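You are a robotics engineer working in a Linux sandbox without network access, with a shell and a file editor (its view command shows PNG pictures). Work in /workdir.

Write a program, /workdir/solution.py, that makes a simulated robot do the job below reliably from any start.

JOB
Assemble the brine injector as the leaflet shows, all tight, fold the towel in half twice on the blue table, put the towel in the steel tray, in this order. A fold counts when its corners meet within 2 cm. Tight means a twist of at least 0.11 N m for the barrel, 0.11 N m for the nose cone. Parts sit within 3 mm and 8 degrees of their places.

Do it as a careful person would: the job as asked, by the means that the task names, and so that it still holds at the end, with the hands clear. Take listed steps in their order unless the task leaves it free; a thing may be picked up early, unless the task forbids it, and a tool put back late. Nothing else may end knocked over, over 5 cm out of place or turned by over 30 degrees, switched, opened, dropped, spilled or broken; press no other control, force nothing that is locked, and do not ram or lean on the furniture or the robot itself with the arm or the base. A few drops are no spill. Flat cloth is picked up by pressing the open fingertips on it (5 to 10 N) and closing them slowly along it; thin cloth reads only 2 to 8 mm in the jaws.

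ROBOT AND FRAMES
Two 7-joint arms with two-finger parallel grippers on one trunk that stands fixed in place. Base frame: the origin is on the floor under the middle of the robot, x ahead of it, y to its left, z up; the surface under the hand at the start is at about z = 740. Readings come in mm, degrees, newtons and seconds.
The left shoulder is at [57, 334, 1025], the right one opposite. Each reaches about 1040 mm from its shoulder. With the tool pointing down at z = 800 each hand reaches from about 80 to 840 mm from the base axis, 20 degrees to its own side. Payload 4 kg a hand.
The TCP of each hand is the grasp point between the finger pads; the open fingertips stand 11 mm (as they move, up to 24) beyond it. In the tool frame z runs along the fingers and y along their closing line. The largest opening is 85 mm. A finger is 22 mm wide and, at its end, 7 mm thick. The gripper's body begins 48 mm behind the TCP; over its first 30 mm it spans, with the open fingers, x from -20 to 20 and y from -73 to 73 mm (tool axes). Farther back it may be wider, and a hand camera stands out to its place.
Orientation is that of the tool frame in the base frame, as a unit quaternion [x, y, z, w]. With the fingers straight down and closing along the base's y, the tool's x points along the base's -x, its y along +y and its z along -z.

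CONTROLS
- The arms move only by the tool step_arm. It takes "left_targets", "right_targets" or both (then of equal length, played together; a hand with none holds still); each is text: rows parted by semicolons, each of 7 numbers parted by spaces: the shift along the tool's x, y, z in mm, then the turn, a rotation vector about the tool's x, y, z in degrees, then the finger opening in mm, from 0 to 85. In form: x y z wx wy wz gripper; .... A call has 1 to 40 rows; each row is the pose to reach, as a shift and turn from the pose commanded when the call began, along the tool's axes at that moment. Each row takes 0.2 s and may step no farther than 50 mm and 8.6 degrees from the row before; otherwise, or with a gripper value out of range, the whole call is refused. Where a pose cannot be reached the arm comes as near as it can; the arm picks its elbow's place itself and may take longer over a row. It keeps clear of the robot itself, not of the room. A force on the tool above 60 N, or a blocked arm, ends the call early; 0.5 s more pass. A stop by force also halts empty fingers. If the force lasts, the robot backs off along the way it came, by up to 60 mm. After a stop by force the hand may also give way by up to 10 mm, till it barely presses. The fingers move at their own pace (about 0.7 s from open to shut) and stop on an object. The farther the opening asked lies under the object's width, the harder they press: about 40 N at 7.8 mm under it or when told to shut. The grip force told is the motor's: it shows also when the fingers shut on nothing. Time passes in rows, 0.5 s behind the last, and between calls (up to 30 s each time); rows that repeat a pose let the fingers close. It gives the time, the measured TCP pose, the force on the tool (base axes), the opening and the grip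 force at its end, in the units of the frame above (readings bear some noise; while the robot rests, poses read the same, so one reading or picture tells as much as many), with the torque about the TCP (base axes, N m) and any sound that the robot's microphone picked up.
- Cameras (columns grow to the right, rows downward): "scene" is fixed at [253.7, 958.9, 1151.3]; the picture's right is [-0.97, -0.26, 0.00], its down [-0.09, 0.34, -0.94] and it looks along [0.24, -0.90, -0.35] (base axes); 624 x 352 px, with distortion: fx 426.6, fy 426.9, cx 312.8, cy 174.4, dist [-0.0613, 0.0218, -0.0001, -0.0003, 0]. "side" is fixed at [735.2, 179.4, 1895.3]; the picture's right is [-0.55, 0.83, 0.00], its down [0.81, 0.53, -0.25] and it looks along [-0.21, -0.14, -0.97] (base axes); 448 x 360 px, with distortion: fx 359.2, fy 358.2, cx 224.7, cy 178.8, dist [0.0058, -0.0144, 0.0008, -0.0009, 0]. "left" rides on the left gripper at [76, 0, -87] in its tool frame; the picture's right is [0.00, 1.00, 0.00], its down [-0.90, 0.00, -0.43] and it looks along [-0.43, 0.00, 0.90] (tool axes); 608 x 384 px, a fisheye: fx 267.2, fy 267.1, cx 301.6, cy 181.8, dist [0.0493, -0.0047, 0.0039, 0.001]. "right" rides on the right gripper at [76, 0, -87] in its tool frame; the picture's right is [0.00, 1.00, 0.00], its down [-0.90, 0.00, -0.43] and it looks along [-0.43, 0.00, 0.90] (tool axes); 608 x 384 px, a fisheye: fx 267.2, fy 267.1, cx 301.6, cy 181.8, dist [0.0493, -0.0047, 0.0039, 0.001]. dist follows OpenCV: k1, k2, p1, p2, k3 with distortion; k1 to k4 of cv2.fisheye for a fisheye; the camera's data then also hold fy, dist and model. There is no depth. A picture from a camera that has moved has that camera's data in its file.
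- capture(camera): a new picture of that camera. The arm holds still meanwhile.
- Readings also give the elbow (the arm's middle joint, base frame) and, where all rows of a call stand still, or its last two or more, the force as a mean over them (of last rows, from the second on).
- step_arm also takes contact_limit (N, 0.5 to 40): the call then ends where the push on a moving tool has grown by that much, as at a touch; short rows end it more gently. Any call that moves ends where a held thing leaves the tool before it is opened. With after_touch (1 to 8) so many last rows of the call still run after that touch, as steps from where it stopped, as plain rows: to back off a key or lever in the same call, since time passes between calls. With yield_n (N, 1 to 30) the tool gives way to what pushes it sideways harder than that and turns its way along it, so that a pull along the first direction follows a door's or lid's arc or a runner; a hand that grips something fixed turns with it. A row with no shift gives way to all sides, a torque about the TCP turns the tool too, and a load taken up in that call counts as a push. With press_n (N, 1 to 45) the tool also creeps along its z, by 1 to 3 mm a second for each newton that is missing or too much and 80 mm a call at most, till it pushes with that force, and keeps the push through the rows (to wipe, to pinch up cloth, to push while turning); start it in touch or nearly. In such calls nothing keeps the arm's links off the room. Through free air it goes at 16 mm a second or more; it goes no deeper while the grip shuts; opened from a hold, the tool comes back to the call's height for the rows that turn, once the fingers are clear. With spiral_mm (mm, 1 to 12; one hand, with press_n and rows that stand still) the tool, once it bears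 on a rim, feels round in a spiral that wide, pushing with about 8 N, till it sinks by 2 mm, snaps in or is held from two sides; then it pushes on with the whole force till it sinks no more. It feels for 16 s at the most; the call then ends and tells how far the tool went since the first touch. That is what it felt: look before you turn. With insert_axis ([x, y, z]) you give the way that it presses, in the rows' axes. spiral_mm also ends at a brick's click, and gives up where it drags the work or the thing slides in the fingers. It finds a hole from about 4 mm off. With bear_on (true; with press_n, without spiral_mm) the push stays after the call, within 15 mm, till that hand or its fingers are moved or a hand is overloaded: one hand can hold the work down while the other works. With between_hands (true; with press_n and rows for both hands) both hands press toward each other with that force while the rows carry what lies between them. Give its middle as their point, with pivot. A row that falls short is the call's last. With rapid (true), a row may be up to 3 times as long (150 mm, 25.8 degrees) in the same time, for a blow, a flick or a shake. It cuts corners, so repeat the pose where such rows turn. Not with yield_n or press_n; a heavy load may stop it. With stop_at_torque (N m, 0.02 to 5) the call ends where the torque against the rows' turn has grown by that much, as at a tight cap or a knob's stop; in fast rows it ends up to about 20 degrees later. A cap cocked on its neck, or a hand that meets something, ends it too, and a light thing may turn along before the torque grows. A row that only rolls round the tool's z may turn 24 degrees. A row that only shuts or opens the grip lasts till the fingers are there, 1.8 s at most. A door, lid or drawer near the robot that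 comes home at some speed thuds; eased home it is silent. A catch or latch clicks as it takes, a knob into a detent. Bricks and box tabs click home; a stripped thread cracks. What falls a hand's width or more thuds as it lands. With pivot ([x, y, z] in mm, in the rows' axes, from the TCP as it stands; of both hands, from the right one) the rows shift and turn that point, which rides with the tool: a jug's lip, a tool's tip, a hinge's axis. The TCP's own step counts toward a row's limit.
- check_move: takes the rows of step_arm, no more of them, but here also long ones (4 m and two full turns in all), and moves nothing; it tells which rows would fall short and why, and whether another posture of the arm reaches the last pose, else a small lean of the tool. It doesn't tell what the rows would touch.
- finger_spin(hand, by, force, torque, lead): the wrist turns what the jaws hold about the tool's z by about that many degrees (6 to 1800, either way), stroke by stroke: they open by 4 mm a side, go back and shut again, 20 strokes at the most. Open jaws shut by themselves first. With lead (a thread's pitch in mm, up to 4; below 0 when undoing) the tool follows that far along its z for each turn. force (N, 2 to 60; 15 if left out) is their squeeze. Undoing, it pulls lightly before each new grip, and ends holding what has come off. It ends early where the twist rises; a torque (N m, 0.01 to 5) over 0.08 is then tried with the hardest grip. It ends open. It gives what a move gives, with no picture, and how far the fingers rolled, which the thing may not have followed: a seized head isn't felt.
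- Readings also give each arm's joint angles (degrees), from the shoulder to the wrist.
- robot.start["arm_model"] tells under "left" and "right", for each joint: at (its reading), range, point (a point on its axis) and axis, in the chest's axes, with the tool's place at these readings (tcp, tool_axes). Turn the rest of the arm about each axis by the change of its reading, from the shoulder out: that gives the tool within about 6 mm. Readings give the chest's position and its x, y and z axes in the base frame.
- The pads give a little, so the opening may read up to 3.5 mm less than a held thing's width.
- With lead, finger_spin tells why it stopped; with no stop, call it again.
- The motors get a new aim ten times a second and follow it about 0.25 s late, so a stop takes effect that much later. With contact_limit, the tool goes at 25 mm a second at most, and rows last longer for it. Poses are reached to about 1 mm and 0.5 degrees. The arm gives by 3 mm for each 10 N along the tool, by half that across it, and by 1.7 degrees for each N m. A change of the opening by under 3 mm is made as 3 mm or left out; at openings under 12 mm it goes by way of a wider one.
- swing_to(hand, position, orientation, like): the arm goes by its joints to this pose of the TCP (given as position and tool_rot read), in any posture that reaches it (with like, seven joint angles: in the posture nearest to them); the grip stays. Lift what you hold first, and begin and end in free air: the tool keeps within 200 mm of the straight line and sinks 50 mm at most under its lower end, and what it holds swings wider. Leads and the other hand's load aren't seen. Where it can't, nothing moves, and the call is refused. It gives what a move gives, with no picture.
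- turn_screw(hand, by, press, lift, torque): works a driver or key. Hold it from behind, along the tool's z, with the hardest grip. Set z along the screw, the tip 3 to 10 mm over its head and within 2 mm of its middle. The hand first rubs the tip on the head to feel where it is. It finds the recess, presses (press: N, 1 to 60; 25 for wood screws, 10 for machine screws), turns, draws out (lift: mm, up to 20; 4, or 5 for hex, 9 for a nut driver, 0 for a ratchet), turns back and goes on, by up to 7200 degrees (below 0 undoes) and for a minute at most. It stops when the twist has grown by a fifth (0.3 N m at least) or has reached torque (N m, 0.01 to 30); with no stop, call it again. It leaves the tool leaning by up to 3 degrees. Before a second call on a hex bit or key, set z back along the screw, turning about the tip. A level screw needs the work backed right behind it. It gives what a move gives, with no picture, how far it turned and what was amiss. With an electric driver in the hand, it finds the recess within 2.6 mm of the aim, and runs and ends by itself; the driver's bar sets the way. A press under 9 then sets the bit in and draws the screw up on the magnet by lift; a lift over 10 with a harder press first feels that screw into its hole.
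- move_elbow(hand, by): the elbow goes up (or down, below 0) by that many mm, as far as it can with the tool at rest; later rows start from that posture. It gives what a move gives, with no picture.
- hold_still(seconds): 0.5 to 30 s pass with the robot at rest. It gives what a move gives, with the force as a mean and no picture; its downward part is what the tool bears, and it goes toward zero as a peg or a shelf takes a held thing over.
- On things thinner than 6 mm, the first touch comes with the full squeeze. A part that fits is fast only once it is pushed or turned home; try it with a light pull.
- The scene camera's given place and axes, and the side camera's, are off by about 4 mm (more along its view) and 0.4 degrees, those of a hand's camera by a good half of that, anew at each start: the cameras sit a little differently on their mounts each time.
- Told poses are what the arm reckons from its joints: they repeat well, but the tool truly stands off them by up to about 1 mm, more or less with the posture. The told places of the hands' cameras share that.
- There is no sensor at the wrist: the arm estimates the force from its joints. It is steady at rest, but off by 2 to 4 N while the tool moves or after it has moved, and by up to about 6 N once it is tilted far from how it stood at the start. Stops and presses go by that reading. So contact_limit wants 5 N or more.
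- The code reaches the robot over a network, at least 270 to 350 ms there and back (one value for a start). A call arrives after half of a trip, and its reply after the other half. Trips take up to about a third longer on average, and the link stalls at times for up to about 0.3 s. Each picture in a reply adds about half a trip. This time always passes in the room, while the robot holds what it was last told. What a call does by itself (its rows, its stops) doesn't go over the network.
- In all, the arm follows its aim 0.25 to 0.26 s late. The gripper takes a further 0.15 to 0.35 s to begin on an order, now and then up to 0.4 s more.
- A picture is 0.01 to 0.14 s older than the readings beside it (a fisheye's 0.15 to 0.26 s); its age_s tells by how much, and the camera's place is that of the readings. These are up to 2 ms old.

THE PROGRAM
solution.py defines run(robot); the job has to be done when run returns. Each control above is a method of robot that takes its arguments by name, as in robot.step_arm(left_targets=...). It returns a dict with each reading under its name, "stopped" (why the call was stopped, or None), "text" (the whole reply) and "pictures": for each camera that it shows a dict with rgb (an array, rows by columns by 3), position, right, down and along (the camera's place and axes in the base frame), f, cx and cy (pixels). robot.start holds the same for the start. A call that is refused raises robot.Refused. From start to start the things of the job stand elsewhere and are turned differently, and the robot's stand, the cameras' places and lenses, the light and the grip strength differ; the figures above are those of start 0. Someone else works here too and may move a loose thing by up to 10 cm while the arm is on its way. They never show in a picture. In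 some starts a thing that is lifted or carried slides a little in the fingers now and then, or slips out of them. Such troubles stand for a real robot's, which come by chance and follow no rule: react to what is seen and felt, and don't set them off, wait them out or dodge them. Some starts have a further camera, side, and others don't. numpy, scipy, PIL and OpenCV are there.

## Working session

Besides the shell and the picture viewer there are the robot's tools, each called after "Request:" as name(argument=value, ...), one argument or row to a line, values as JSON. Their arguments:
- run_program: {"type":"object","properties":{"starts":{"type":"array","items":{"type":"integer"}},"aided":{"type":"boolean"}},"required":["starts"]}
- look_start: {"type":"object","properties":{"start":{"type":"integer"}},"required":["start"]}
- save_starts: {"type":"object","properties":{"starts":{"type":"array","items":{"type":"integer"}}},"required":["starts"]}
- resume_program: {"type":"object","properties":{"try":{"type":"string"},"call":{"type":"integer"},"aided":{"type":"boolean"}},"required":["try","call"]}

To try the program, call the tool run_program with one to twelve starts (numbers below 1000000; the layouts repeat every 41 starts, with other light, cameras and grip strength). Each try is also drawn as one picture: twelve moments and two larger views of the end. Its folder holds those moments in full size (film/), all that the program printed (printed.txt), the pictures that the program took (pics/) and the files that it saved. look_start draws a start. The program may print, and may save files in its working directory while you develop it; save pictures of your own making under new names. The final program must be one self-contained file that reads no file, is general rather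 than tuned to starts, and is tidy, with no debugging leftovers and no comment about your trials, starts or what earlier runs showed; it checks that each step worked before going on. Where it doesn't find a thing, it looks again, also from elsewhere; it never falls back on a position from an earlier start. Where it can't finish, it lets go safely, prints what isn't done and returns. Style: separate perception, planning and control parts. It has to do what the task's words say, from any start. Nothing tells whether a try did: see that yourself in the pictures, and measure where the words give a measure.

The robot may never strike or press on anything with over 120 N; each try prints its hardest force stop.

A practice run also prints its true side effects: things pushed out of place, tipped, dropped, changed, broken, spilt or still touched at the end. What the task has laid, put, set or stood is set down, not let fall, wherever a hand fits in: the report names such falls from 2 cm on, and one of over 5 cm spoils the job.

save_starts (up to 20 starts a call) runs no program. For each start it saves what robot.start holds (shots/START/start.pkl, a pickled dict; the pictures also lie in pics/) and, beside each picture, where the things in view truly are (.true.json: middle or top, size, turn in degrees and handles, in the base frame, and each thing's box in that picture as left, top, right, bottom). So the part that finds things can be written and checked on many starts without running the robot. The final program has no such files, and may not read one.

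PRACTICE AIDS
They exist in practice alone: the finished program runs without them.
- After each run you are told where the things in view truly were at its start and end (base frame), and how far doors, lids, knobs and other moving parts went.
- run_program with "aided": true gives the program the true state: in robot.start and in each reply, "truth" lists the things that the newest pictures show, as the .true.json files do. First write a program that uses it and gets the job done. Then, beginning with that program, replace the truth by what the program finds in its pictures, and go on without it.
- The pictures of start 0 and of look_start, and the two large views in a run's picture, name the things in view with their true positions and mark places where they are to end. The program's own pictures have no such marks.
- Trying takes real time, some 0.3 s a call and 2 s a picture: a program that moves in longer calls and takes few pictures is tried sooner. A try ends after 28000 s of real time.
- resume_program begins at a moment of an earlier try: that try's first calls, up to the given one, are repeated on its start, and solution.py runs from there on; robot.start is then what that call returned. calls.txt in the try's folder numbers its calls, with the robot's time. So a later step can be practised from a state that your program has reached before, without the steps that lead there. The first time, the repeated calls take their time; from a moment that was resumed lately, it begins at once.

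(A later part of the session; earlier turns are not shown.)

```bash
cd /workdir && cat src/h_plan3.py
```

```text
# ---------------------------------------------------------------------------
# Planning: how to handle the towel
# ---------------------------------------------------------------------------

ASIDE = 18.0  # of a nip from the cloth's edge, across the closing line
GLIDE = 0.28  # the slope on which the hanging cloth is brought down, so that its end trails from the first touch
WIDEST = 315.0  # how far apart two corners are pulled at most
HOVER = 3.0  # of the fingertips over the table, before they are pressed on to smooth the cloth
OVERLAP = 4.5  # the first fold is made this far behind the middle, as its upper half creeps back when it is laid


@dataclasses.dataclass
class Pinch:
    """How the fingertips gather the cloth, and how they let it go."""

    sweep: float  # the opening from which they close
    press: float
    creep: float = 0.0  # how far the hand goes outward meanwhile; at half the sweep, one finger stands still
    smooths: bool = False  # they open bearing on the cloth, the inner one standing still, and so undo the pinch
    lean: float = 0.0  # of the hand at the end
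    tug: float = 0.0  # they come down backwards, so that the hem falls outward, and then draw the cloth taut again by this much

    @property
    def taken_up(self):
        """How much cloth on each side of the middle gets between the fingers."""
        return self.sweep / 2 - 5

    @property
    def ahead(self):
        """How far the cloth will lie ahead of where it is let go."""
        return self.sweep + 8 if self.smooths else self.sweep / 2

    @property
    def stroke(self):
        """How far the hand goes outward while it lets go."""
        return self.smooths * self.sweep / 2 + self.tug


SHAKE, FLIP, SPREAD = Pinch(42, 7), Pinch(42, 7), Pinch(42, 7, smooths=True, tug=32)
FOLDS, CARRY = (Pinch(50, 7), Pinch(80, 10, 12, lean=20)), Pinch(80, 10, -40, smooths=True)


@dataclasses.dataclass
class Nip:
    """Where the fingertips hold the cloth. They close along the outward direction; the hand leans that way."""

    point: np.ndarray
    outward: np.ndarray
    lean: float = 0.0

    def tool(self, side, pitch):
        R = turn(np.cross(Z, self.outward), self.lean) @ down(bearing(self.outward) + 90 * side, pitch)
        return Pose(self.point - fingertip(0) * R[:, 2] + 11 * abs(math.sin(math.radians(pitch))) * Z, R)

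    def shifted(self, shift):
        return Nip(self.point + shift, self.outward)


def front_of(nips):
    return nips[0].outward if len(nips) == 1 else unit(np.cross(nips[1].point - nips[0].point, Z))


def abreast(middle, outward, span, lean=0.0, count=2):
    """Nips side by side, from the right to the left of the outward direction."""
    return [Nip(middle + k * span * np.cross(Z, outward), outward, lean) for k in ((-0.5, 0.5) if count == 2 else (0,))]


@dataclasses.dataclass
class Hang:
    """How the cloth hangs from its nips: their span, and its drop below them, give or take the doubt."""

    span: float
    drop: float
    doubt: float = 12.0
    slack: bool = False  # the span is a guess; the true one has to be felt
    neat: bool = True  # it hangs by a line of its weave, and so will lie flat

    @classmethod
    def by_corners(cls, span):
        return cls(span, float(np.interp(span, (150, 215, 275, WIDEST), (330, 305, 247, 245))), 22, neat=False)


@dataclasses.dataclass
class Handling:
    """Lifting the cloth by some nips till it hangs free, then drawing it out one way, and a little along the table, to an end."""

    nips: list
    pinch: Pinch
    hang: Hang
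    way: np.ndarray
    end: np.ndarray
    slip: float
    lean: float
    clearance: float
    cost: float = 0.0
    folded: tuple = ()  # if it makes a fold: the length of the spine, and the depth from there to the open edge

    def stages(self):
        """The nips over the cloth, on it, lifted, with it hanging, carried over, round the first touch, and at the end."""
        nips, way, (span, drop, doubt, slack, _) = self.nips, self.way, dataclasses.astuple(self.hang)
        outward, middle, gap = front_of(nips), np.mean([nip.point for nip in nips], axis=0), norm(nips[0].point - nips[-1].point)
        touch, glide = self.end - (drop + self.slip) * way + drop * Z, way / GLIDE - Z
        top, early = touch - doubt * glide, min(max(drop - 190, 0) / 220, 0.5)
        hanging = middle + early * (top - middle) * [1, 1, 0] + ((1 - early / 4) * drop + self.clearance) * Z
        later = [(top + max(self.clearance - doubt, 1) * Z, self.lean), (top, self.lean), (touch + (doubt + 8) * glide, self.lean)]
        if self.pinch.smooths:
            later += [(self.end - self.pinch.tug / 3 * way + 28 * Z, 0), (self.end - self.pinch.tug * way + HOVER * Z, 0)]
        else:
            later += [(self.end + 10 * Z, self.pinch.lean)]
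        return [[nip.shifted(70 * Z + unit(nip.point - middle) * max(90 - gap / 2, 0)) for nip in nips], nips,
                [nip.shifted(40 * Z + self.pinch.creep * nip.outward) for nip in nips],
                abreast(hanging, turn(Z, early * wrap(bearing(way) - bearing(outward))) @ outward,
                        np.clip(gap - 15, 140, 215) if slack else span, 0, len(nips)),
                *(abreast(point, way, span, lean, len(nips)) for point, lean in later)]


@dataclasses.dataclass
class Course:
    """One hand's share in handling the cloth: a pose for each stage, and one drawn back."""

    arm: Arm
    stance: tuple
    poses: list
    way: list  # the same in shorter steps, each with its joint angles and the room that the arm takes up
    joints: np.ndarray
    cost: float
    bulk: np.ndarray


def courses_for(planner, arm, nips, pinch, counts):
    """The ways in which one arm can take these nips, stage by stage."""
    courses, rise = [], level_under(nips[1].point, planner.things) - TABLE_Z
    nips = [nips[0], nips[1].shifted((rise + 6 * (rise > 0)) * Z), *nips[2:]]
    for side, pitch in itertools.product((1, -1), (0, 14, -14, 26)):
        poses = [nip.tool(side, pitch) for nip in nips]
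        poses.append(poses[-1].shifted(pinch.stroke * nips[-1].outward) @ Pose(-55 * Z))
        way = [poses[0], *through(poses, counts)]
        joints, strain = planner.posture(arm, way)
        if joints is None:
            continue
        parts = (pinch.sweep, way[:counts[0] + 1]), (20, way[counts[0]:]), (max(pinch.smooths * pinch.sweep, 32), way[-1:])
        balls = [placed_at(hand_balls(width), part) for width, part in parts]
        room = min(gaps(b, planner.obstacles("table", "towel"), 25).min() for b in balls)
        if room > 5:
            cost = strain + abs(pitch) / 14 + 4 * shortfall(room, 25) + np.abs(joints[0] - arm.joints).max() / 150
            courses.append(Course(arm, (side, pitch), poses, way, joints, cost, arm.bulk(way, joints, 20)))
    return courses


def share_out(planner, stages, pinch, bound=np.inf):
    """The cheapest way, if below the bound, for the arms to take the nips through these stages: its cost, and a course for each nip."""
    hands, best = list(zip(*stages)), None
    counts = [*paces([[nip.tool(1, 0) for nip in nips] for nips in hands], 60, 20), 1]
    for arms in itertools.permutations(planner.arms, len(hands)):
        for courses in itertools.product(*(courses_for(planner, *pair, pinch, counts) for pair in zip(arms, hands))):
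            cost = sum(course.cost for course in courses)
            if cost < bound and len(courses) == 2:
                room = apart(courses[0].bulk, courses[1].bulk).min()
                cost += 4 * shortfall(room, 45) if room > 20 else np.inf
            if cost < bound:
                best, bound = courses, cost
    return bound, best


def plan_handling(planner, options):
    """The cheapest of these handlings that the arms can do, and its courses."""
    best, least, patience, pickups = (None, None), np.inf, 10, {}
    for option in sorted(options, key=lambda option: option.cost):
        if id(option.nips) not in pickups:
            pickups[id(option.nips)] = share_out(planner, option.stages()[:3], option.pinch)[0]
        if option.cost >= least - 2 or not patience:
            break
        if option.cost + pickups[id(option.nips)] < least:
            patience -= least < np.inf
            cost, courses = share_out(planner, option.stages(), option.pinch, least - option.cost)
            if courses:
                best, least = (option, courses), option.cost + cost
    return best


class Floor:
    """How unwelcome the towel is at each spot of the table's front part: lying there, swept along, or with the hands at it."""

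    STEP = 6.0
    WEIGHTS = {"stand": (0, 7, 0, 20), "leaflet": (1, 1.5, 16, 22), "tray": (4, 0.6, 2, 12), "board": (1, 1, 1, 20)}  # and a margin

    def __init__(self, things):
        self.table, self.stand = things["table top"].pose, things["stand"].pose.p
        self.spots = np.stack(np.meshgrid(*(np.arange(*ends, self.STEP) for ends in ((-540, 300), (-600, 500))), [0], indexing="ij"), -1)[:, :, 0]
        self.brink = shortfall(np.maximum(self.inland(self.table @ self.spots) + 10, 0), 25)
        self.layers = np.multiply.outer((0, 0.2, 1), self.brink)
        for name, (*weights, margin) in self.WEIGHTS.items():
            corners = self.table.inverse() @ (things[name].pose @ things[name].shape.vertices) - self.spots[0, 0]
            free = cv2.fillConvexPoly(np.ones(self.brink.shape, np.uint8), cv2.convexHull(np.int32(corners[:, 1::-1] / self.STEP + 0.5)), 0)
            self.layers += np.multiply.outer(weights, shortfall(self.STEP * cv2.distanceTransform(free, cv2.DIST_L2, 5), margin))
        self.home = np.zeros(3)
        self.place = functools.cache(self.place)
        self.home = self.place(0, 300, 360, 0, 1, 0)[0]

    def inland(self, points):
        """How far behind the table's near edge some points are."""
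        return (self.table.inverse() @ points)[..., 0] + TABLE_TOP.vertices[:, 0].max()

    def place(self, yaw, length, width, slip, care, pull=1.0):
        """The middle of the best place for a rectangle that is drawn this way, the last of it along the table, and its cost."""
        offsets = lattice(*[np.arange(-60, 61) * self.STEP] * 2, [0]) @ self.table.R.T
        along, across = offsets @ heading(yaw), np.abs(offsets @ heading(yaw + 90)) < width / 2
        lying, swept, ahead = (across & (along < length / 2) & (along > length / 2 - depth) for depth in (length, length + slip, 40))
        layers = (self.layers[0] + care * self.brink, *self.layers[1:])
        cost = sum(cv2.filter2D(layer, -1, np.float64(weights.reshape(121, 121)), borderType=cv2.BORDER_REPLICATE)
                   for layer, weights in zip(layers, (lying, swept, ahead))) * self.STEP ** 2 / 2500
        spots = self.table @ self.spots
        cost += pull * (np.linalg.norm(spots - self.home, axis=-1) / 100) ** 2
        cost += (np.maximum(spots[..., 0] + offsets[swept, 0].max() - 700, 0) / 50) ** 2
        cost += (np.maximum(220 - spots[..., 0] - offsets[swept, 0].min(), 0) / 30) ** 2
        cost[(self.spots[..., 0] > -80) | (np.abs(self.spots[..., 1]) > 200)] = np.inf
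        best = np.unravel_index(cost.argmin(), cost.shape)
        return spots[best], float(cost[best])


def layings(floor, nips, pinch, hang, width, cost, folded=()):
    """Options for laying the cloth out anew on the table, with the outward side of the nips ahead."""
    options, length = [], 10 * round((hang.drop + pinch.ahead) / 10)
    for way, (extra, care, stint) in itertools.product(map(heading, range(0, 360, 30)), ((35, 6, 0), (10, 6, 1.5), (10, 0.7, 8))):
        slip = (hang.doubt + 8) * (1 / GLIDE - 1) + extra
        middle, crowding = floor.place(bearing(way), length, width, slip + hang.doubt, care)
        end = middle + way * (hang.drop - pinch.ahead) / 2
        tail = end - hang.drop * way
        crowding += 0 if folded else (max(-170 - tail[1], 0) * abs(way[1]) + max(tail[0] - 640, 0)) / 12  # out of one arm's reach
        for lean in (0, 30, 55)[:1 + (hang.drop > 200) + (hang.drop > 300)]:
            option = Handling(nips, pinch, hang, way, end, slip, lean, 20 if hang.drop > 380 else 35, 0, folded)
            track = np.array([[nip.point for nip in stage] for stage in option.stages()[1:]])
            nearness = shortfall(np.linalg.norm((np.linspace(track[:-1], track[1:], 5) - floor.stand)[..., :2], axis=-1).min() - 55, 55)
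            overboard = shortfall(max(floor.inland(track[3:].mean(1)).min() + 20, 0), 110) * (2 if len(nips) > 1 else 40)
            askew = abs(way[0] * way[1]) * (8 if len(nips) > 1 and hang.drop > 200 else 2)
            option.cost = cost + crowding + askew + (angle_between(front_of(nips), way) + lean) / 60 + 10 * nearness + overboard + stint
            options.append(option)
    return options


def turned_round(nips):
    return [Nip(nip.point, -nip.outward) for nip in nips[::-1]]


def nips_on(weave, axis, across, ends):
    """Nips at the two ends of a line along an axis of the weave; their outward side is that of the higher places."""
    frames = [weave.frame(np.roll((along, across), axis)) for along in ends]
    nips = [Nip(vec(*frame[0, :2], TABLE_Z), unit(frame[2 - axis])) for frame in frames]
    return nips if np.cross(nips[1].point - nips[0].point, Z) @ nips[0].outward > 0 else nips[::-1]


def held_before(nip, last):
    return any(norm((nip.point - other.point)[:2]) < 60 for other in last)


def stretchings(floor, outline, last, toll):
    """Options for lifting the towel by a long line of its weave: at best a hem, and the one that trailed last.

    By a short hem with its corners out it is turned over: that leaves the held edge on top, where it falls open in the first fold."""
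    lines = []
    for weave, axis, end in itertools.product(outline.weaves, (0, 1), (0, 1)):
        size, hem_at = TOWEL if len(weave.cells) > 20 else np.roll(vec(*TOWEL[::-1]), axis), end * weave.last[1 - axis]
        doubled = outline.area < 0.6 * TOWEL.prod() and weave.last[axis] > 6 and weave.last[1 - axis] < 4
        for across, first, final in weave.strips(axis):
            inside, missing = abs(across - hem_at) - 0.5, STRIPES[axis] - 1 - (final - first)
            if final - first < 3 or inside >= weave.last[1 - axis] / 2:
                continue
            hem = min(weave.hems[1 - axis, end] * STRIPES[axis] / (final - first), 1) if inside <= doubled else 0
            fault = outline.fault(weave, np.roll(lattice((first - 0.5, final + 0.5), [hem_at + end - 0.5]), axis, 1))
            inset = (SPREAD.sweep / 2 + 7) / CELL[1 - axis]
            nips = nips_on(weave, axis, across + (2 * end - 1) * (1 - inset), (first + 0.08, final - 0.08))
            nips = nips if end else turned_round(nips)
            span = max(norm(nips[0].point - nips[1].point), (final - first - 0.18) * size[axis] / STRIPES[axis]) + 1
            drop = math.hypot(size[1 - axis] - (inside + inset) * CELL.min() - SPREAD.taken_up, ASIDE + missing * CELL[axis])
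            leading = 1 + (nips[0].outward @ last[0].outward if last else 0)
            doubt = leading * (1 if weave.last[1 - axis] == STRIPES[1 - axis] - 1 else 6) + 12 * (1 - hem) + min(fault, 20) / 3
            turned = axis == 1 and missing == inside == 0 and hem > 0.7 and fault < 8 and not doubled
            lines.append((toll + 8 * missing + (3 + 3 * doubled) * abs(inside - doubled) + doubt - 8 * turned, turned, nips,
                          Hang(span, min(drop, 400), 18), TOWEL[axis] + 10))
    return [option for cost, turned, nips, *rest in sorted(lines, key=lambda line: line[0])[:3]
            for option in layings(floor, nips, SPREAD, *rest, cost + 12 * turned)
            + layings(floor, turned_round(nips), FLIP if turned else SHAKE, *rest, cost + 12 * (not turned))]


def shakings_out(floor, outline, last, toll):
    """Options for lifting the towel by two of its corners, or else by one.

    A corner may also lie hidden where the towel was held last, and at the point farthest from there."""
    found = outline.corners()[:5]
    found.append((0.55, *outline.farthest_from([nip.point for nip in last] or [found[0][1] if found else floor.home])))
    corners = [(trust, Nip(vec(*point[:2], TABLE_Z) + 45 * inward, -inward)) for trust, point, inward in found]
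    options = [option for trust, nip in sorted(corners, key=lambda corner: -corner[0])[:3]
               for option in layings(floor, [nip.shifted(-15 * nip.outward)], SHAKE, Hang(0, 380, 20, neat=False), 250,
                                     toll + 50 - 14 * trust + 6 * held_before(nip, last))]
    corners += [(0.65, nip) for nip in last if outline.value("cloth", nip.point[None, None]) > 0.5]
    pairs = []
    for (first_trust, first), (second_trust, second) in itertools.permutations(corners, 2):
        gap, front = norm(first.point - second.point), front_of([first, second])
        if 100 < gap < 430 and not (held_before(first, last) and held_before(second, last)):
            nips = [Nip(nip.point, nip.outward * (1 if nip.outward @ front > 0 else -1)) for nip in (first, second)]
            cost = 62 - 27 * (first_trust + second_trust) + np.clip(gap - 210, 0, 70) / 12 - 2 * (first.outward + second.outward) @ front
            pairs.append((cost, nips))
    slack = dataclasses.replace(Hang.by_corners(215), slack=True)
    return options + [option for cost, nips in sorted(pairs, key=lambda pair: pair[0])[:6]
                      for option in layings(floor, nips, SHAKE, slack, 350, toll + cost)]


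def halving(floor, nips, pinch, spine, depth, cost):
    """Options for folding the cloth along the line through two nips, by lifting it there and laying it down doubled."""
    return layings(floor, nips, pinch, Hang(norm(nips[0].point - nips[1].point), depth - pinch.taken_up), spine + 20, cost, (spine, depth))


def first_folds(floor, outline, flap):
    """Options for the first fold, if the towel lies open, but for a flap on top of the short hem that lies this way.

    Its middle is found by counting stripes from the other hem."""
    options = []
    for weave, side in itertools.product(outline.weaves[:1], (1, -1)):
        onward, whole = unit(weave.frame(weave.last / 2)[1]) @ flap, (weave.last == STRIPES - 1).all()
        if whole or abs(onward) > 0.9 and weave.last[0] > 4 and weave.last[1] == STRIPES[1] - 1:
            start, sense, reach = *((weave.last[0], -1) if onward < 0 else (0, 1)), STRIPES[0] - 0.5 if whole else 5
            ends = ASIDE / CELL[1] - 0.5, STRIPES[1] - 0.5 - ASIDE / CELL[1]
            nips = nips_on(weave, 1, start + sense * (STRIPES[0] - 1) / 2 - side * OVERLAP / CELL[0], ends)
            fault = outline.fault(weave, lattice(start + sense * vec(-0.5, 2, 4, reach), (-0.5, STRIPES[1] - 0.5)))
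            lacking = int(reach) * weave.last[1] - (np.abs(weave.cells[:, 0] - start) < reach).sum()
            cost = 5 * max(fault - 5, 0) + 4 * max(lacking - 1, 0) + 3 * (side * onward > 0) - 25
            options += halving(floor, nips if side > 0 else turned_round(nips), FOLDS[0], TOWEL[1], TOWEL[0] / 2, cost)
    return options


def nips_by_spine(outline, spine, span=0.0):
    """Nips behind that edge of the folded towel which faces this way, and how the cloth would hang from them."""
    pose, depth, _ = outline.rectangle(spine)
    middle = pose @ ((depth / 2 - CARRY.ahead + CARRY.sweep / 2) * X)
    return abreast(middle, pose.R[:, 0], span, 0, 1 + (span > 0)), Hang(span, depth - CARRY.ahead, 15)


def second_folds(floor, outline, spine, sizes):
    """Options for the second fold; the last resort is to lay the towel elsewhere by the spine of its first."""
    pose, (length, width) = outline.rectangle(spine)[0], sizes
    nips, hang = nips_by_spine(outline, spine, length - 2 * ASIDE)
    return layings(floor, nips, CARRY, hang, length + 20, 25) + [option for side in (1, -1) for option in halving(
        floor, abreast(pose.p, side * pose.R[:, 1], width - 2 * ASIDE), FOLDS[1], width, length / 2, 0)]


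def stowings(tray, outline, spine):
    """Options for drawing the folded towel into the tray by the spine of its last fold."""
    nips, hang = nips_by_spine(outline, spine)
    ways = [(sign * tray.pose.R[:, i], 3.0 * i) for i in (0, 1) for sign in (1, -1)]
    return [Handling(nips, CARRY, hang, way, tray.pose.p + (hang.drop - CARRY.ahead) / 2 * way + 9 * Z, 50, 0, 75,
                     cost + angle_between(nips[0].outward, way) / 60) for way, cost in ways]
```

```bash
cd /workdir && tools/build.sh exp/e8.py exp/which.py exp/e13.py && cat exp/e8.py && cat src/g_towel.py
```

```text
3334 solution.py
def tb(n):
    t = TRUTH[n]; return 'truth %s t%d y%d z%s' % (t['centre'], t['tilt'], t['yaw'], t['foot_top_z'])
def tw():
    t = TRUTH['towel']; c = np.array(t['own_corners'])
    return 'own %s open %s top %s' % ((c - [0, 0, 740]).astype(int).tolist(), t['lies_open'], t['top_z'] - 740), 'gaps', sorted(int(norm(a - b)) for a, b in itertools.combinations(c, 2)), {k: v for k, v in t.items() if k not in ('name', 'centre', 'corners', 'own_corners', 'lies_open', 'top_z', 'box')} or ''
def safe(f, *a):
    try: return f(*a)
    except Exception as e: return '-'
def wrap_method(owner, name, before=None, after=None):
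    old = owner[name] if isinstance(owner, dict) else getattr(owner, name)
    def new(*a, **k):
        try: before and before(*a, **k)
        except Exception: log('SPYERR', traceback.format_exc())
        t0 = time.process_time()
        r = old(*a, **k); CPU[0] = time.process_time() - t0
        try: after and after(r, *a, **k)
        except Exception: log('SPYERR', traceback.format_exc())
        return r
    if isinstance(owner, dict): owner[name] = new
    else: setattr(owner, name, new)
CPU = [0]
def tag(t): TAG[0] = t
def spy_all(rig):
    G = globals(); now = lambda: 't=%.0f' % rig.reply['t']
    real_print = print
    G['print'] = lambda *a, **k: real_print(*a, **k) if k else (real_print(*a), log('PRINT', *a))
    wrap_method(Scout, 'survey', lambda s: tag('survey'), lambda r, s: [log('SURVEY', now(), n, b.middle, b.axis, safe(tb, n)) for n, b in s.things.items() if n in PART or n == 'stand'])
    wrap_method(G, 'search', None, lambda r, p, *a: log('SEARCH', p.name, r[0] and r[0].middle, '%.2f' % r[1], 'cpu %.1f' % CPU[0], safe(tb, p.name)))
    wrap_method(G, 'find_furniture', None, lambda r, v: log('FURN', [(n, b.pose.p[:2].round().tolist(), round(float(s), 2)) for n, (b, s) in r.items()]))
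    wrap_method(G, 'find_tray', None, lambda r, v: log('TRAY', r[0].pose.p, '%.0f %.2f' % (bearing(r[0].pose.R[:, 0]), r[1]), TRUTH.get('tray', {}).get('top')))
    wrap_method(Scout, 'hunt', lambda s, p, spot: (tag(p.name + ' hunt'), log('HUNT', p.name, spot, safe(tb, p.name))))
    wrap_method(Assembly, 'persist', lambda s, p, aim: (tag(p.name + ' look'), log('=====', p.name, aim, now())))
    wrap_method(G, 'plan_step', None, lambda r, *a: log('STEP', 'cpu %.1f' % CPU[0], r and ' '.join(map(str, (r.arm.name, r.part.name, r.kind, r.pick.hold.slant, 'hold', r.pick.hold.tool.p, 'costs', np.array([r.pick.hold.cost, r.pick.cost, r.place.cost]), 'open', r.pick.opening, r.place.opening, 'pick z', r.pick.tool.R[:, 2], 'place z', r.place.tool.R[:, 2])))))
    scores = []
    wrap_method(G, 'recognise', None, lambda r, *a: scores.append(r[1]))
    wrap_method(G, 'match', None, lambda r, e, b, reaches: len(reaches) == 1 and log('SEEN', e[0].part.name, b.middle, b.axis, 'scores %.2f %.2f' % (scores[-1], r), safe(tb, e[0].part.name)))
    wrap_method(Assembly, 'take', lambda s, step: tag(step.part.name + ' take'), lambda r, s, step: log('TAKEN', 'width %.1f' % step.arm.width))
    wrap_method(Assembly, 'line_up', lambda s, p, place: tag(p.name + ' align'), lambda r, s, p, place: log('MOUTH', r and r.p))
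    wrap_method(StandViews, 'held', None, lambda r, s, pose, tool: log('HELD', s.part.name, r.middle, r.axis, 'change', (tool.inverse() @ r.middle) - (tool.inverse() @ (pose @ s.part.shape.middle)), rotvec(tool.R.T @ r.pose.R @ pose.R.T @ tool.R), 'off', s.mouth() - r.pose.p, 'known', [round(getattr(k, 'support', -1), 2) for k in s.known], 'cpu %.1f' % CPU[0], safe(tb, s.part.name)))
    wrap_method(Assembly, 'bring', None, lambda r, s, *a: log('   bottom', (s.hand.pose @ s.hand.load.pose).p - TABLE_Z * Z, 'TOUCH' * bool(r)))
    wrap_method(Assembly, 'insert', lambda s, p, m: tag(p.name + ' insert'), lambda r, s, p, m: log('INSERT', r, (s.hand.pose @ s.hand.load.pose).p - TABLE_Z * Z))
    wrap_method(Assembly, 'press', None, lambda r, s, c: log('PRESSED', 'clicks', rig.clicks - c, s.hand.load and s.held_pose().p - TABLE_Z * Z))
    wrap_method(Assembly, 'press_down', lambda s, p, *a: (tag(p.name + ' pressdown'), log('PRESS DOWN')))
    wrap_method(Assembly, 'feel_for_way', lambda s, p, m: log('CAUGHT'), lambda r, s, p, m: log('FELT', r and r.p - m.p))
    wrap_method(Scout, 'mind_board', None, lambda r, *a: r or log('BOARD MOVED'))
    wrap_method(Assembly, 'spin', None, lambda r, s, *a: log('SPIN', r, {k: v for k, v in rig.reply.items() if not k.startswith(('left', 'right', 'chest', 'truth', 'text', 'pic'))}))
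    wrap_method(Assembly, 'check', lambda s, p, seat: tag(p.name + ' done'))
    wrap_method(StandViews, 'seated', None, lambda r, s, pose: log('SEATED', s.part.name, r[0].pose.p - TABLE_Z * Z, 'rise %.1f' % (r[0].pose.p[2] - pose.p[2]), 'sup %.2f' % r[1], safe(tb, s.part.name)))
    def looked(o, s):
        log('LOOK', now(), 'folds', len(s.folds), 'area %.2f' % (o.area / 101500), 'rect %.0f %.0f %.0f' % (*o.rectangle(s.spine)[1:], o.fold_gap(s.spine, *s.folds[-1]) if s.folds else 0), 'weaves', [(len(w.cells), w.last.astype(int).tolist(), w.hems.round(1).tolist()) for w in o.weaves[:2]], *safe(tw))
    wrap_method(TowelWork, 'inspect', lambda s: tag('inspect%d' % len(s.folds)), looked)
    def planned(r, *a):
        option, courses = r; tag('pre')
        if courses: log('PLAN', '%.1fs' % CPU[0], 'optcost %.1f' % option.cost, 'fold', np.array(option.folded), 'span %.0f' % (-norm(option.nips[0].point - option.nips[1].point) if option.hang.slack else option.hang.span), 'drop %.0f' % option.hang.drop, 'lean %.0f' % option.lean, {id(FLIP): 'FLIP', id(SPREAD): 'SPREAD', id(CARRY): 'CARRY'}.get(id(option.pinch), '-'), 'front %.0f way %.0f' % (bearing(front_of(option.nips)), bearing(option.way)), [(c.arm.name, round(float(c.cost), 1), c.poses[1].p.round().tolist(), round(angle_between(c.poses[1].R[:, 2], -Z))) for c in courses], 'nips', [n.point[:2].round().tolist() for n in option.nips])
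    wrap_method(G, 'plan_handling', None, planned)
    def drawn(r, s, courses, stages, step):
        log('DRAW', stages.start, r, [c.arm.width for c in courses])
        if HANG and stages.start == 3 and stages.stop == 5 and courses[0].poses[5].p[2] < 950:
            tag('hang%d' % len(s.folds)); rig.robot.capture(camera='scene'); log('HANG', *safe(tw))
    wrap_method(TowelWork, 'tauten', None, lambda r, s, o, c: log('TAUT', r, '%.0f' % o.hang.span))
    wrap_method(Outline, 'corners', None, lambda r, s: log('CORNERS', [(round(float(t), 2), p[:2].round().tolist()) for t, p, _ in r[:4]]))
    wrap_method(TowelWork, 'draw', None, drawn)
    wrap_method(Outline, 'likeness_near', None, lambda r, *a: log('LIKE', r))
HANG = False
def begin(robot):
    robot = Spy(robot); rig = robot.rig = Rig(robot); spy_all(rig)
    return rig, Scout(rig)
def guarded(rig, *jobs):
    for job in jobs:
        try: job()
        except Exception: log('FAIL', traceback.format_exc()); print('FAIL', traceback.format_exc().splitlines()[-1]); rig.let_go()
    log('END t=%.0f cpu %.0f' % (rig.reply['t'], time.process_time()))
def towel_only(rig, scout):
    far = scout.overview()
    rig.things['injector'] = Body(Shape(Lathe((22, 70), (22, 240)), Box((-8, -40, 70), (8, 40, 85)), Lathe((8, 12), (8, 52), at=(-52, 0))), rig.things['stand'].pose)
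    rig.things.update({n: true_body(n) for n in PART if n in TRUTH})
    rig.things['towel'] = find_towel(far[2:], rig.things) or scout.hunt_towel()
    obstacles = Planner.obstacles; Planner.obstacles = lambda self, *a: obstacles(self, *a, *(n for n in PART if n != 'plunger'))
    TowelWork(rig, scout).run()
def assembly_only(rig, scout):
    scout.survey(); Assembly(rig, scout).run()
def run(robot):
    rig, scout = begin(robot)
    guarded(rig, lambda: assembly_only(rig, scout), lambda: TowelWork(rig, scout).run())


# ---------------------------------------------------------------------------
# Perception: the towel
# ---------------------------------------------------------------------------

TOWEL, STRIPES = vec(350, 290), np.array([9, 8])
CELL = TOWEL / STRIPES


def squares_of(crossings, red_at):
    """The squares of the check, as indices of four crossings anticlockwise."""
    links = {i: [] for i in range(len(crossings))}
    for i, j in spatial.cKDTree(crossings).query_pairs(49):
        if norm(crossings[i] - crossings[j]) > 24 and red_at(np.linspace(crossings[i], crossings[j], 9)[None]).min() > 0.45:
            links[i].append(j)
            links[j].append(i)
    squares = []
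    for a, near in links.items():
        for b, d in itertools.permutations(near, 2):
            for c in set(links[b]) & set(links[d]) - {a}:
                p, q, r, s = crossings[[a, b, c, d]]
                if np.cross(q - p, s - p)[2] > 0.8 * norm(q - p) * norm(s - p) and norm(p + r - q - s) < 9:
                    squares.append((a, b, c, d))
    return squares


def patches_of(squares):
    """Group squares that share sides. Each patch gives its crossings' indices, and its squares, by complex place."""
    beside, patches = {square[:2]: square for square in squares}, []
    while beside:
        a, b = next(iter(beside))
        nodes, cells, sides = {0j: a, 1 + 0j: b}, set(), [(0j, 1 + 0j)]
        for p, q in sides:
            square = beside.pop((nodes[p], nodes[q]), ())
            places = (p, q, q + 1j * (q - p), p + 1j * (q - p))
            if square and all(nodes[place] == i if place in nodes else i not in nodes.values() for place, i in zip(places, square)):
                nodes.update(zip(places, square))
                cells.add(sum(places) / 4)
                for k in range(4):
                    beside.pop((square[k - 1], square[k]), None)
                    sides.append((places[k], places[k - 1]))
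        patches.append((nodes, cells))
    return sorted(patches, key=lambda patch: -len(patch[1]))


class Weave:
    """A patch of the towel that lies open. Places count stripes from the patch's first, along the towel's length and width."""

    def __init__(self, outline, crossings, nodes, cells):
        self.points = crossings[list(nodes.values())]
        places, cells = (np.array([(z.real, z.imag) for z in group]) for group in (nodes, cells))
        self.places, self.cells = places - places.min(0), cells - places.min(0)
        pitches = [np.percentile([norm(crossings[nodes[z + step]] - crossings[i]) for z, i in nodes.items() if z + step in nodes], 65)
                   for step in (1, 1j)]
        if np.argmax(pitches + 99 * (self.places.max(0) >= STRIPES[1])):
            self.places, self.cells = self.places[:, ::-1], self.cells[:, ::-1]
        self.last = self.places.max(0)
        self.hems = np.array([[self.hem_share(outline, axis, end) for end in (0, 1)] for axis in (0, 1)])

    def frame(self, place):
        """Rows: the point at a place, and the steps from there to the next stripes."""
        offsets = self.places - place
        weights = np.exp(-0.5 * (offsets ** 2).sum(1, keepdims=True) / 0.8) + 1e-3
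        return np.linalg.lstsq(weights * np.pad(offsets, ((0, 0), (1, 0)), constant_values=1), weights * self.points, rcond=None)[0]

    def hem_share(self, outline, axis, end):
        """Along how much of its whole length the first or last stripe has the cloth's edge half a square beyond it."""
        frames = np.array([self.frame(place) for place in self.places[self.places[:, axis] == end * self.last[axis]]])
        probes = frames[:, None, 0] + (2 * end - 1) * vec(0.28, 0.72, 1.0)[:, None] * frames[:, None, 1 + axis]
        cloth = outline.value("cloth", probes) > 0.5
        return np.where(outline.in_view(probes)[:, 1], ~cloth[:, 1:].any(1), 0.75)[cloth[:, 0]].sum() / STRIPES[1 - axis]

    def strips(self, axis):
        """Each row of squares that runs along an axis, as its place across and its first and last stripe."""
        rows = [self.cells[self.cells[:, 1 - axis] == across, axis] for across in np.arange(0.5, self.last[1 - axis])]
        return [(across + 0.5, row.min() - 0.5, row.max() + 0.5) for across, row in enumerate(rows)]


class Outline:
    """The towel in one view, laid on the table's plane: its edge, run through anticlockwise, and its open patches."""

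    STEP = 1.5

    def __init__(self, view, things, centre, reach=330.0):
        self.view, self.level = view, TABLE_Z + 2
        self.points, self.weaves, self.area = np.zeros((0, 3)), [], 0.0
        grid = np.stack(np.meshgrid(*[np.arange(-reach, reach, self.STEP)] * 2, [0], indexing="ij"), -1)[:, :, 0]
        grid += vec(*centre[:2], self.level)
        others = [body for name, body in things.items() if name not in ("table", "table top", "towel", "tray")]
        self.open = np.float32(view.without(*others).open_to_view & ~view.silhouette(others, 1))
        self.top = things["table top"]
        stripes, white = self.value("stripe", grid), self.value("white", grid)
        before_tray = sample(np.float32(view.silhouette([things["tray"]], 5)), view.project(grid)) > 0
        cloth = np.where(before_tray, cv2.morphologyEx(stripes, cv2.MORPH_CLOSE, disc(18)),
                         cv2.GaussianBlur(self.value("cloth", grid), (0, 0), 1.0)) > 0.5
        cloth = cv2.morphologyEx(np.uint8(cloth & self.in_view(grid)), cv2.MORPH_OPEN, disc(2))
        count, labels = cv2.connectedComponents(cloth)
        striped = ndimage.sum(np.minimum(*(cv2.blur(layer, (17, 17)) for layer in (stripes, white))), labels, range(count))
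        if count < 2 or striped[1:].max() < 150:
            return
        towel = labels == 1 + striped[1:].argmax()
        contour = max(cv2.findContours(np.uint8(towel), cv2.RETR_EXTERNAL, cv2.CHAIN_APPROX_NONE)[0], key=len)
        self.area = cv2.contourArea(contour) * self.STEP ** 2
        self.trace(grid[contour[:, 0, 1], contour[:, 0, 0]])
        blurred = cv2.GaussianBlur(stripes, (0, 0), 3.2)
        crossings = grid[ndimage.binary_dilation(towel, disc(3)) & (blurred == ndimage.maximum_filter(blurred, 11)) & (blurred > 0.45)]
        patches = patches_of(squares_of(crossings, functools.partial(self.value, "stripe")))
        self.weaves = [Weave(self, crossings, *patch) for patch in patches[:3]]

    def value(self, colour, points):
        return sample(self.view.likeness(colour), self.view.project(points))

    def in_view(self, points):
        on_top = (np.abs(self.top.pose.inverse() @ points) < TABLE_TOP.vertices.max(0) - [5, 5, -99]).all(-1)
        return on_top & (sample(self.open, self.view.project(points)) > 0.9)

    def trace(self, ring):
        """Lay evenly spaced points on the edge of the cloth."""
        ring = ring[::-1] if np.cross(ring, np.roll(ring, -1, 0))[:, 2].sum() < 0 else ring
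        for settle in (True, False):
            ring = ndimage.gaussian_filter1d(ring, 1.5, axis=0, mode="wrap")
            run = np.append(0, np.cumsum(np.linalg.norm(np.roll(ring, -1, 0) - ring, axis=1)))
            ring = np.stack([np.interp(np.arange(0, run[-1], self.STEP), run, np.append(k, k[0])) for k in ring.T], 1)
            self.normals = np.cross(units(ndimage.gaussian_filter1d(ring, 3, axis=0, order=1, mode="wrap")), Z)
            if settle:
                inside = self.value("cloth", ring[:, None] + self.normals[:, None] * np.linspace(-3.5, 3.5, 15)[:, None])
                ring = ring + self.normals * (7.5 * inside.mean(1) - 3.75)[:, None]
        self.points = ring
        self.free = self.in_view(ring[:, None] + 7 * self.normals[:, None])[:, 0]

    def corners(self):
        """Bends of the edge that may be the towel's own corners, best first: (the chance of that, point, inward direction)."""
        local, found = lattice(*[np.arange(4.0, 38, 2)] * 2), []
        patterns = np.exp(-0.5 * (np.abs(local - lattice(*[(17, 20, 23)] * 2)[:, None]).min(-1) / 4.5) ** 2)
        patterns = units(patterns - patterns.mean(1, keepdims=True))
        for i in np.flatnonzero(self.free)[::2]:
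            sides = self.points[(i + np.outer((1, -1), range(4, 22))) % len(self.points)]
            ways, (first, second) = units(sides[:, 9:].mean(1) - sides[:, :9].mean(1)), sides.mean(1)
            if np.cross(*ways)[2] > 0.7:
                vertex = first + ways[0] * np.cross(second - first, ways[1])[2] / np.cross(*ways)[2]
                red = self.value("stripe", (vertex + local @ ways)[None])[0]
                likeness = (patterns @ unit(red - red.mean())).max() - norm(vertex - self.points[i]) / 40
                found.append((np.interp(likeness, (-1, 0.5, 0.65, 0.85, 1), (0, 0.2, 0.68, 0.96, 1)), self.points[i], unit(ways.sum(0))))
        found.sort(key=lambda corner: -corner[0])
        return [corner for k, corner in enumerate(found) if all(norm(corner[1] - better[1]) > 25 for better in found[:k])]

    def farthest_from(self, points):
        """The point of the edge that is farthest from all of these, and the inward direction there."""
        i = spatial.distance.cdist(self.points, points).min(1).argmax()
        return self.points[i], unit(self.points.take((i - 25, i + 25), 0, mode="wrap").mean(0) - self.points[i])

    def fault(self, weave, places):
        """How far, at worst, the edge is from some places of a weave."""
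        return spatial.distance.cdist([weave.frame(place)[0] for place in places], self.points).min(1).max()

    def rectangle(self, way):
        """The rectangle that fits best: its pose, with x as near to this way as may be, its depth that way and its width."""
        yaw = np.angle(((self.normals[self.free] @ (1, 1j, 0)) ** 4).sum(), deg=True) / 4
        yaw = bearing(way) + wrap(yaw - bearing(way), 90)
        ways = np.array([heading(yaw + 90 * i) for i in range(4)])
        reaches = np.array([np.median(self.points[np.argsort(self.normals @ way)[-len(self.points) // 7:]] @ way) for way in ways])
        return on_table(*((reaches[:2] - reaches[2:]) / 2 @ ways[:2])[:2], yaw), *reaches[:2] + reaches[2:]

    def fold_gap(self, way, spine, depth):
        """How far apart the corners are of a towel that was folded to these sizes, with its spine lying this way.

        Layers that don't match make the outline too large at the open edge, or stand out from under the top one."""
        pose, deep, wide = self.rectangle(way)
        if not self.weaves or abs(deep - depth) > 40 or abs(wide - spine) > 40:
            return np.inf
        weave, ring, ends = self.weaves[0], (pose.inverse() @ self.points)[:, :2], []
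        tops = (pose.inverse() @ [weave.frame(place)[0] for place in lattice(*((-0.5, last + 0.5) for last in weave.last))])[:, :2]
        for outward in (vec(-1, 1), vec(-1, -1)):
            distances = np.linalg.norm(ring - outward * (deep, wide) / 2, axis=1)
            tip = (outward * ring[distances < distances.min() + 35]).max(0)
            ends.append((*tip, np.linalg.norm(outward * tops - tip + 4, axis=1).min()))
        backs, sides, uncovered = np.transpose(ends)
        bulge = 6 if spine > 200 else 10
        return max(math.hypot(sides.sum() - spine - bulge, 2 * (deep / 2 + backs.max() - depth - bulge)),
                   uncovered.max() if spine > 200 else uncovered.min())

    def share_in(self, tray):
        return (np.abs(tray.pose.inverse() @ self.points) < TRAY.vertices.max(0) + 3).all(1).mean()

    def body(self, height):
        (x, y), sizes, yaw = cv2.minAreaRect(np.float32(self.points[:, :2]))
        return Body(Shape(Box(vec(*sizes, 0) / -2, vec(*sizes, 2 * height) / 2)), on_table(x, y, yaw))

    def likeness_near(self, point, view):
        """How well a later view agrees with this one round a point (1 at best), or None where it shows too little."""
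        spots = vec(*point[:2], self.level) + lattice(*[np.arange(-51, 52, 3.0)] * 2, [0])[None]
        seen = self.in_view(spots) & (sample(np.float32(view.open_to_view), view.project(spots)) > 0.9)
        if seen.sum() < 150:
            return None

        def pattern(view, spots):
            layers = np.array([sample(view.likeness(colour), view.project(spots))[seen] for colour in ("stripe", "cloth")])
            return unit((layers - layers.mean(1, keepdims=True)).ravel())

        before = pattern(self.view, spots)
        return max(before @ pattern(view, spots + shift) for shift in lattice(*[(-6, -3, 0, 3, 6)] * 2, [0]))
```

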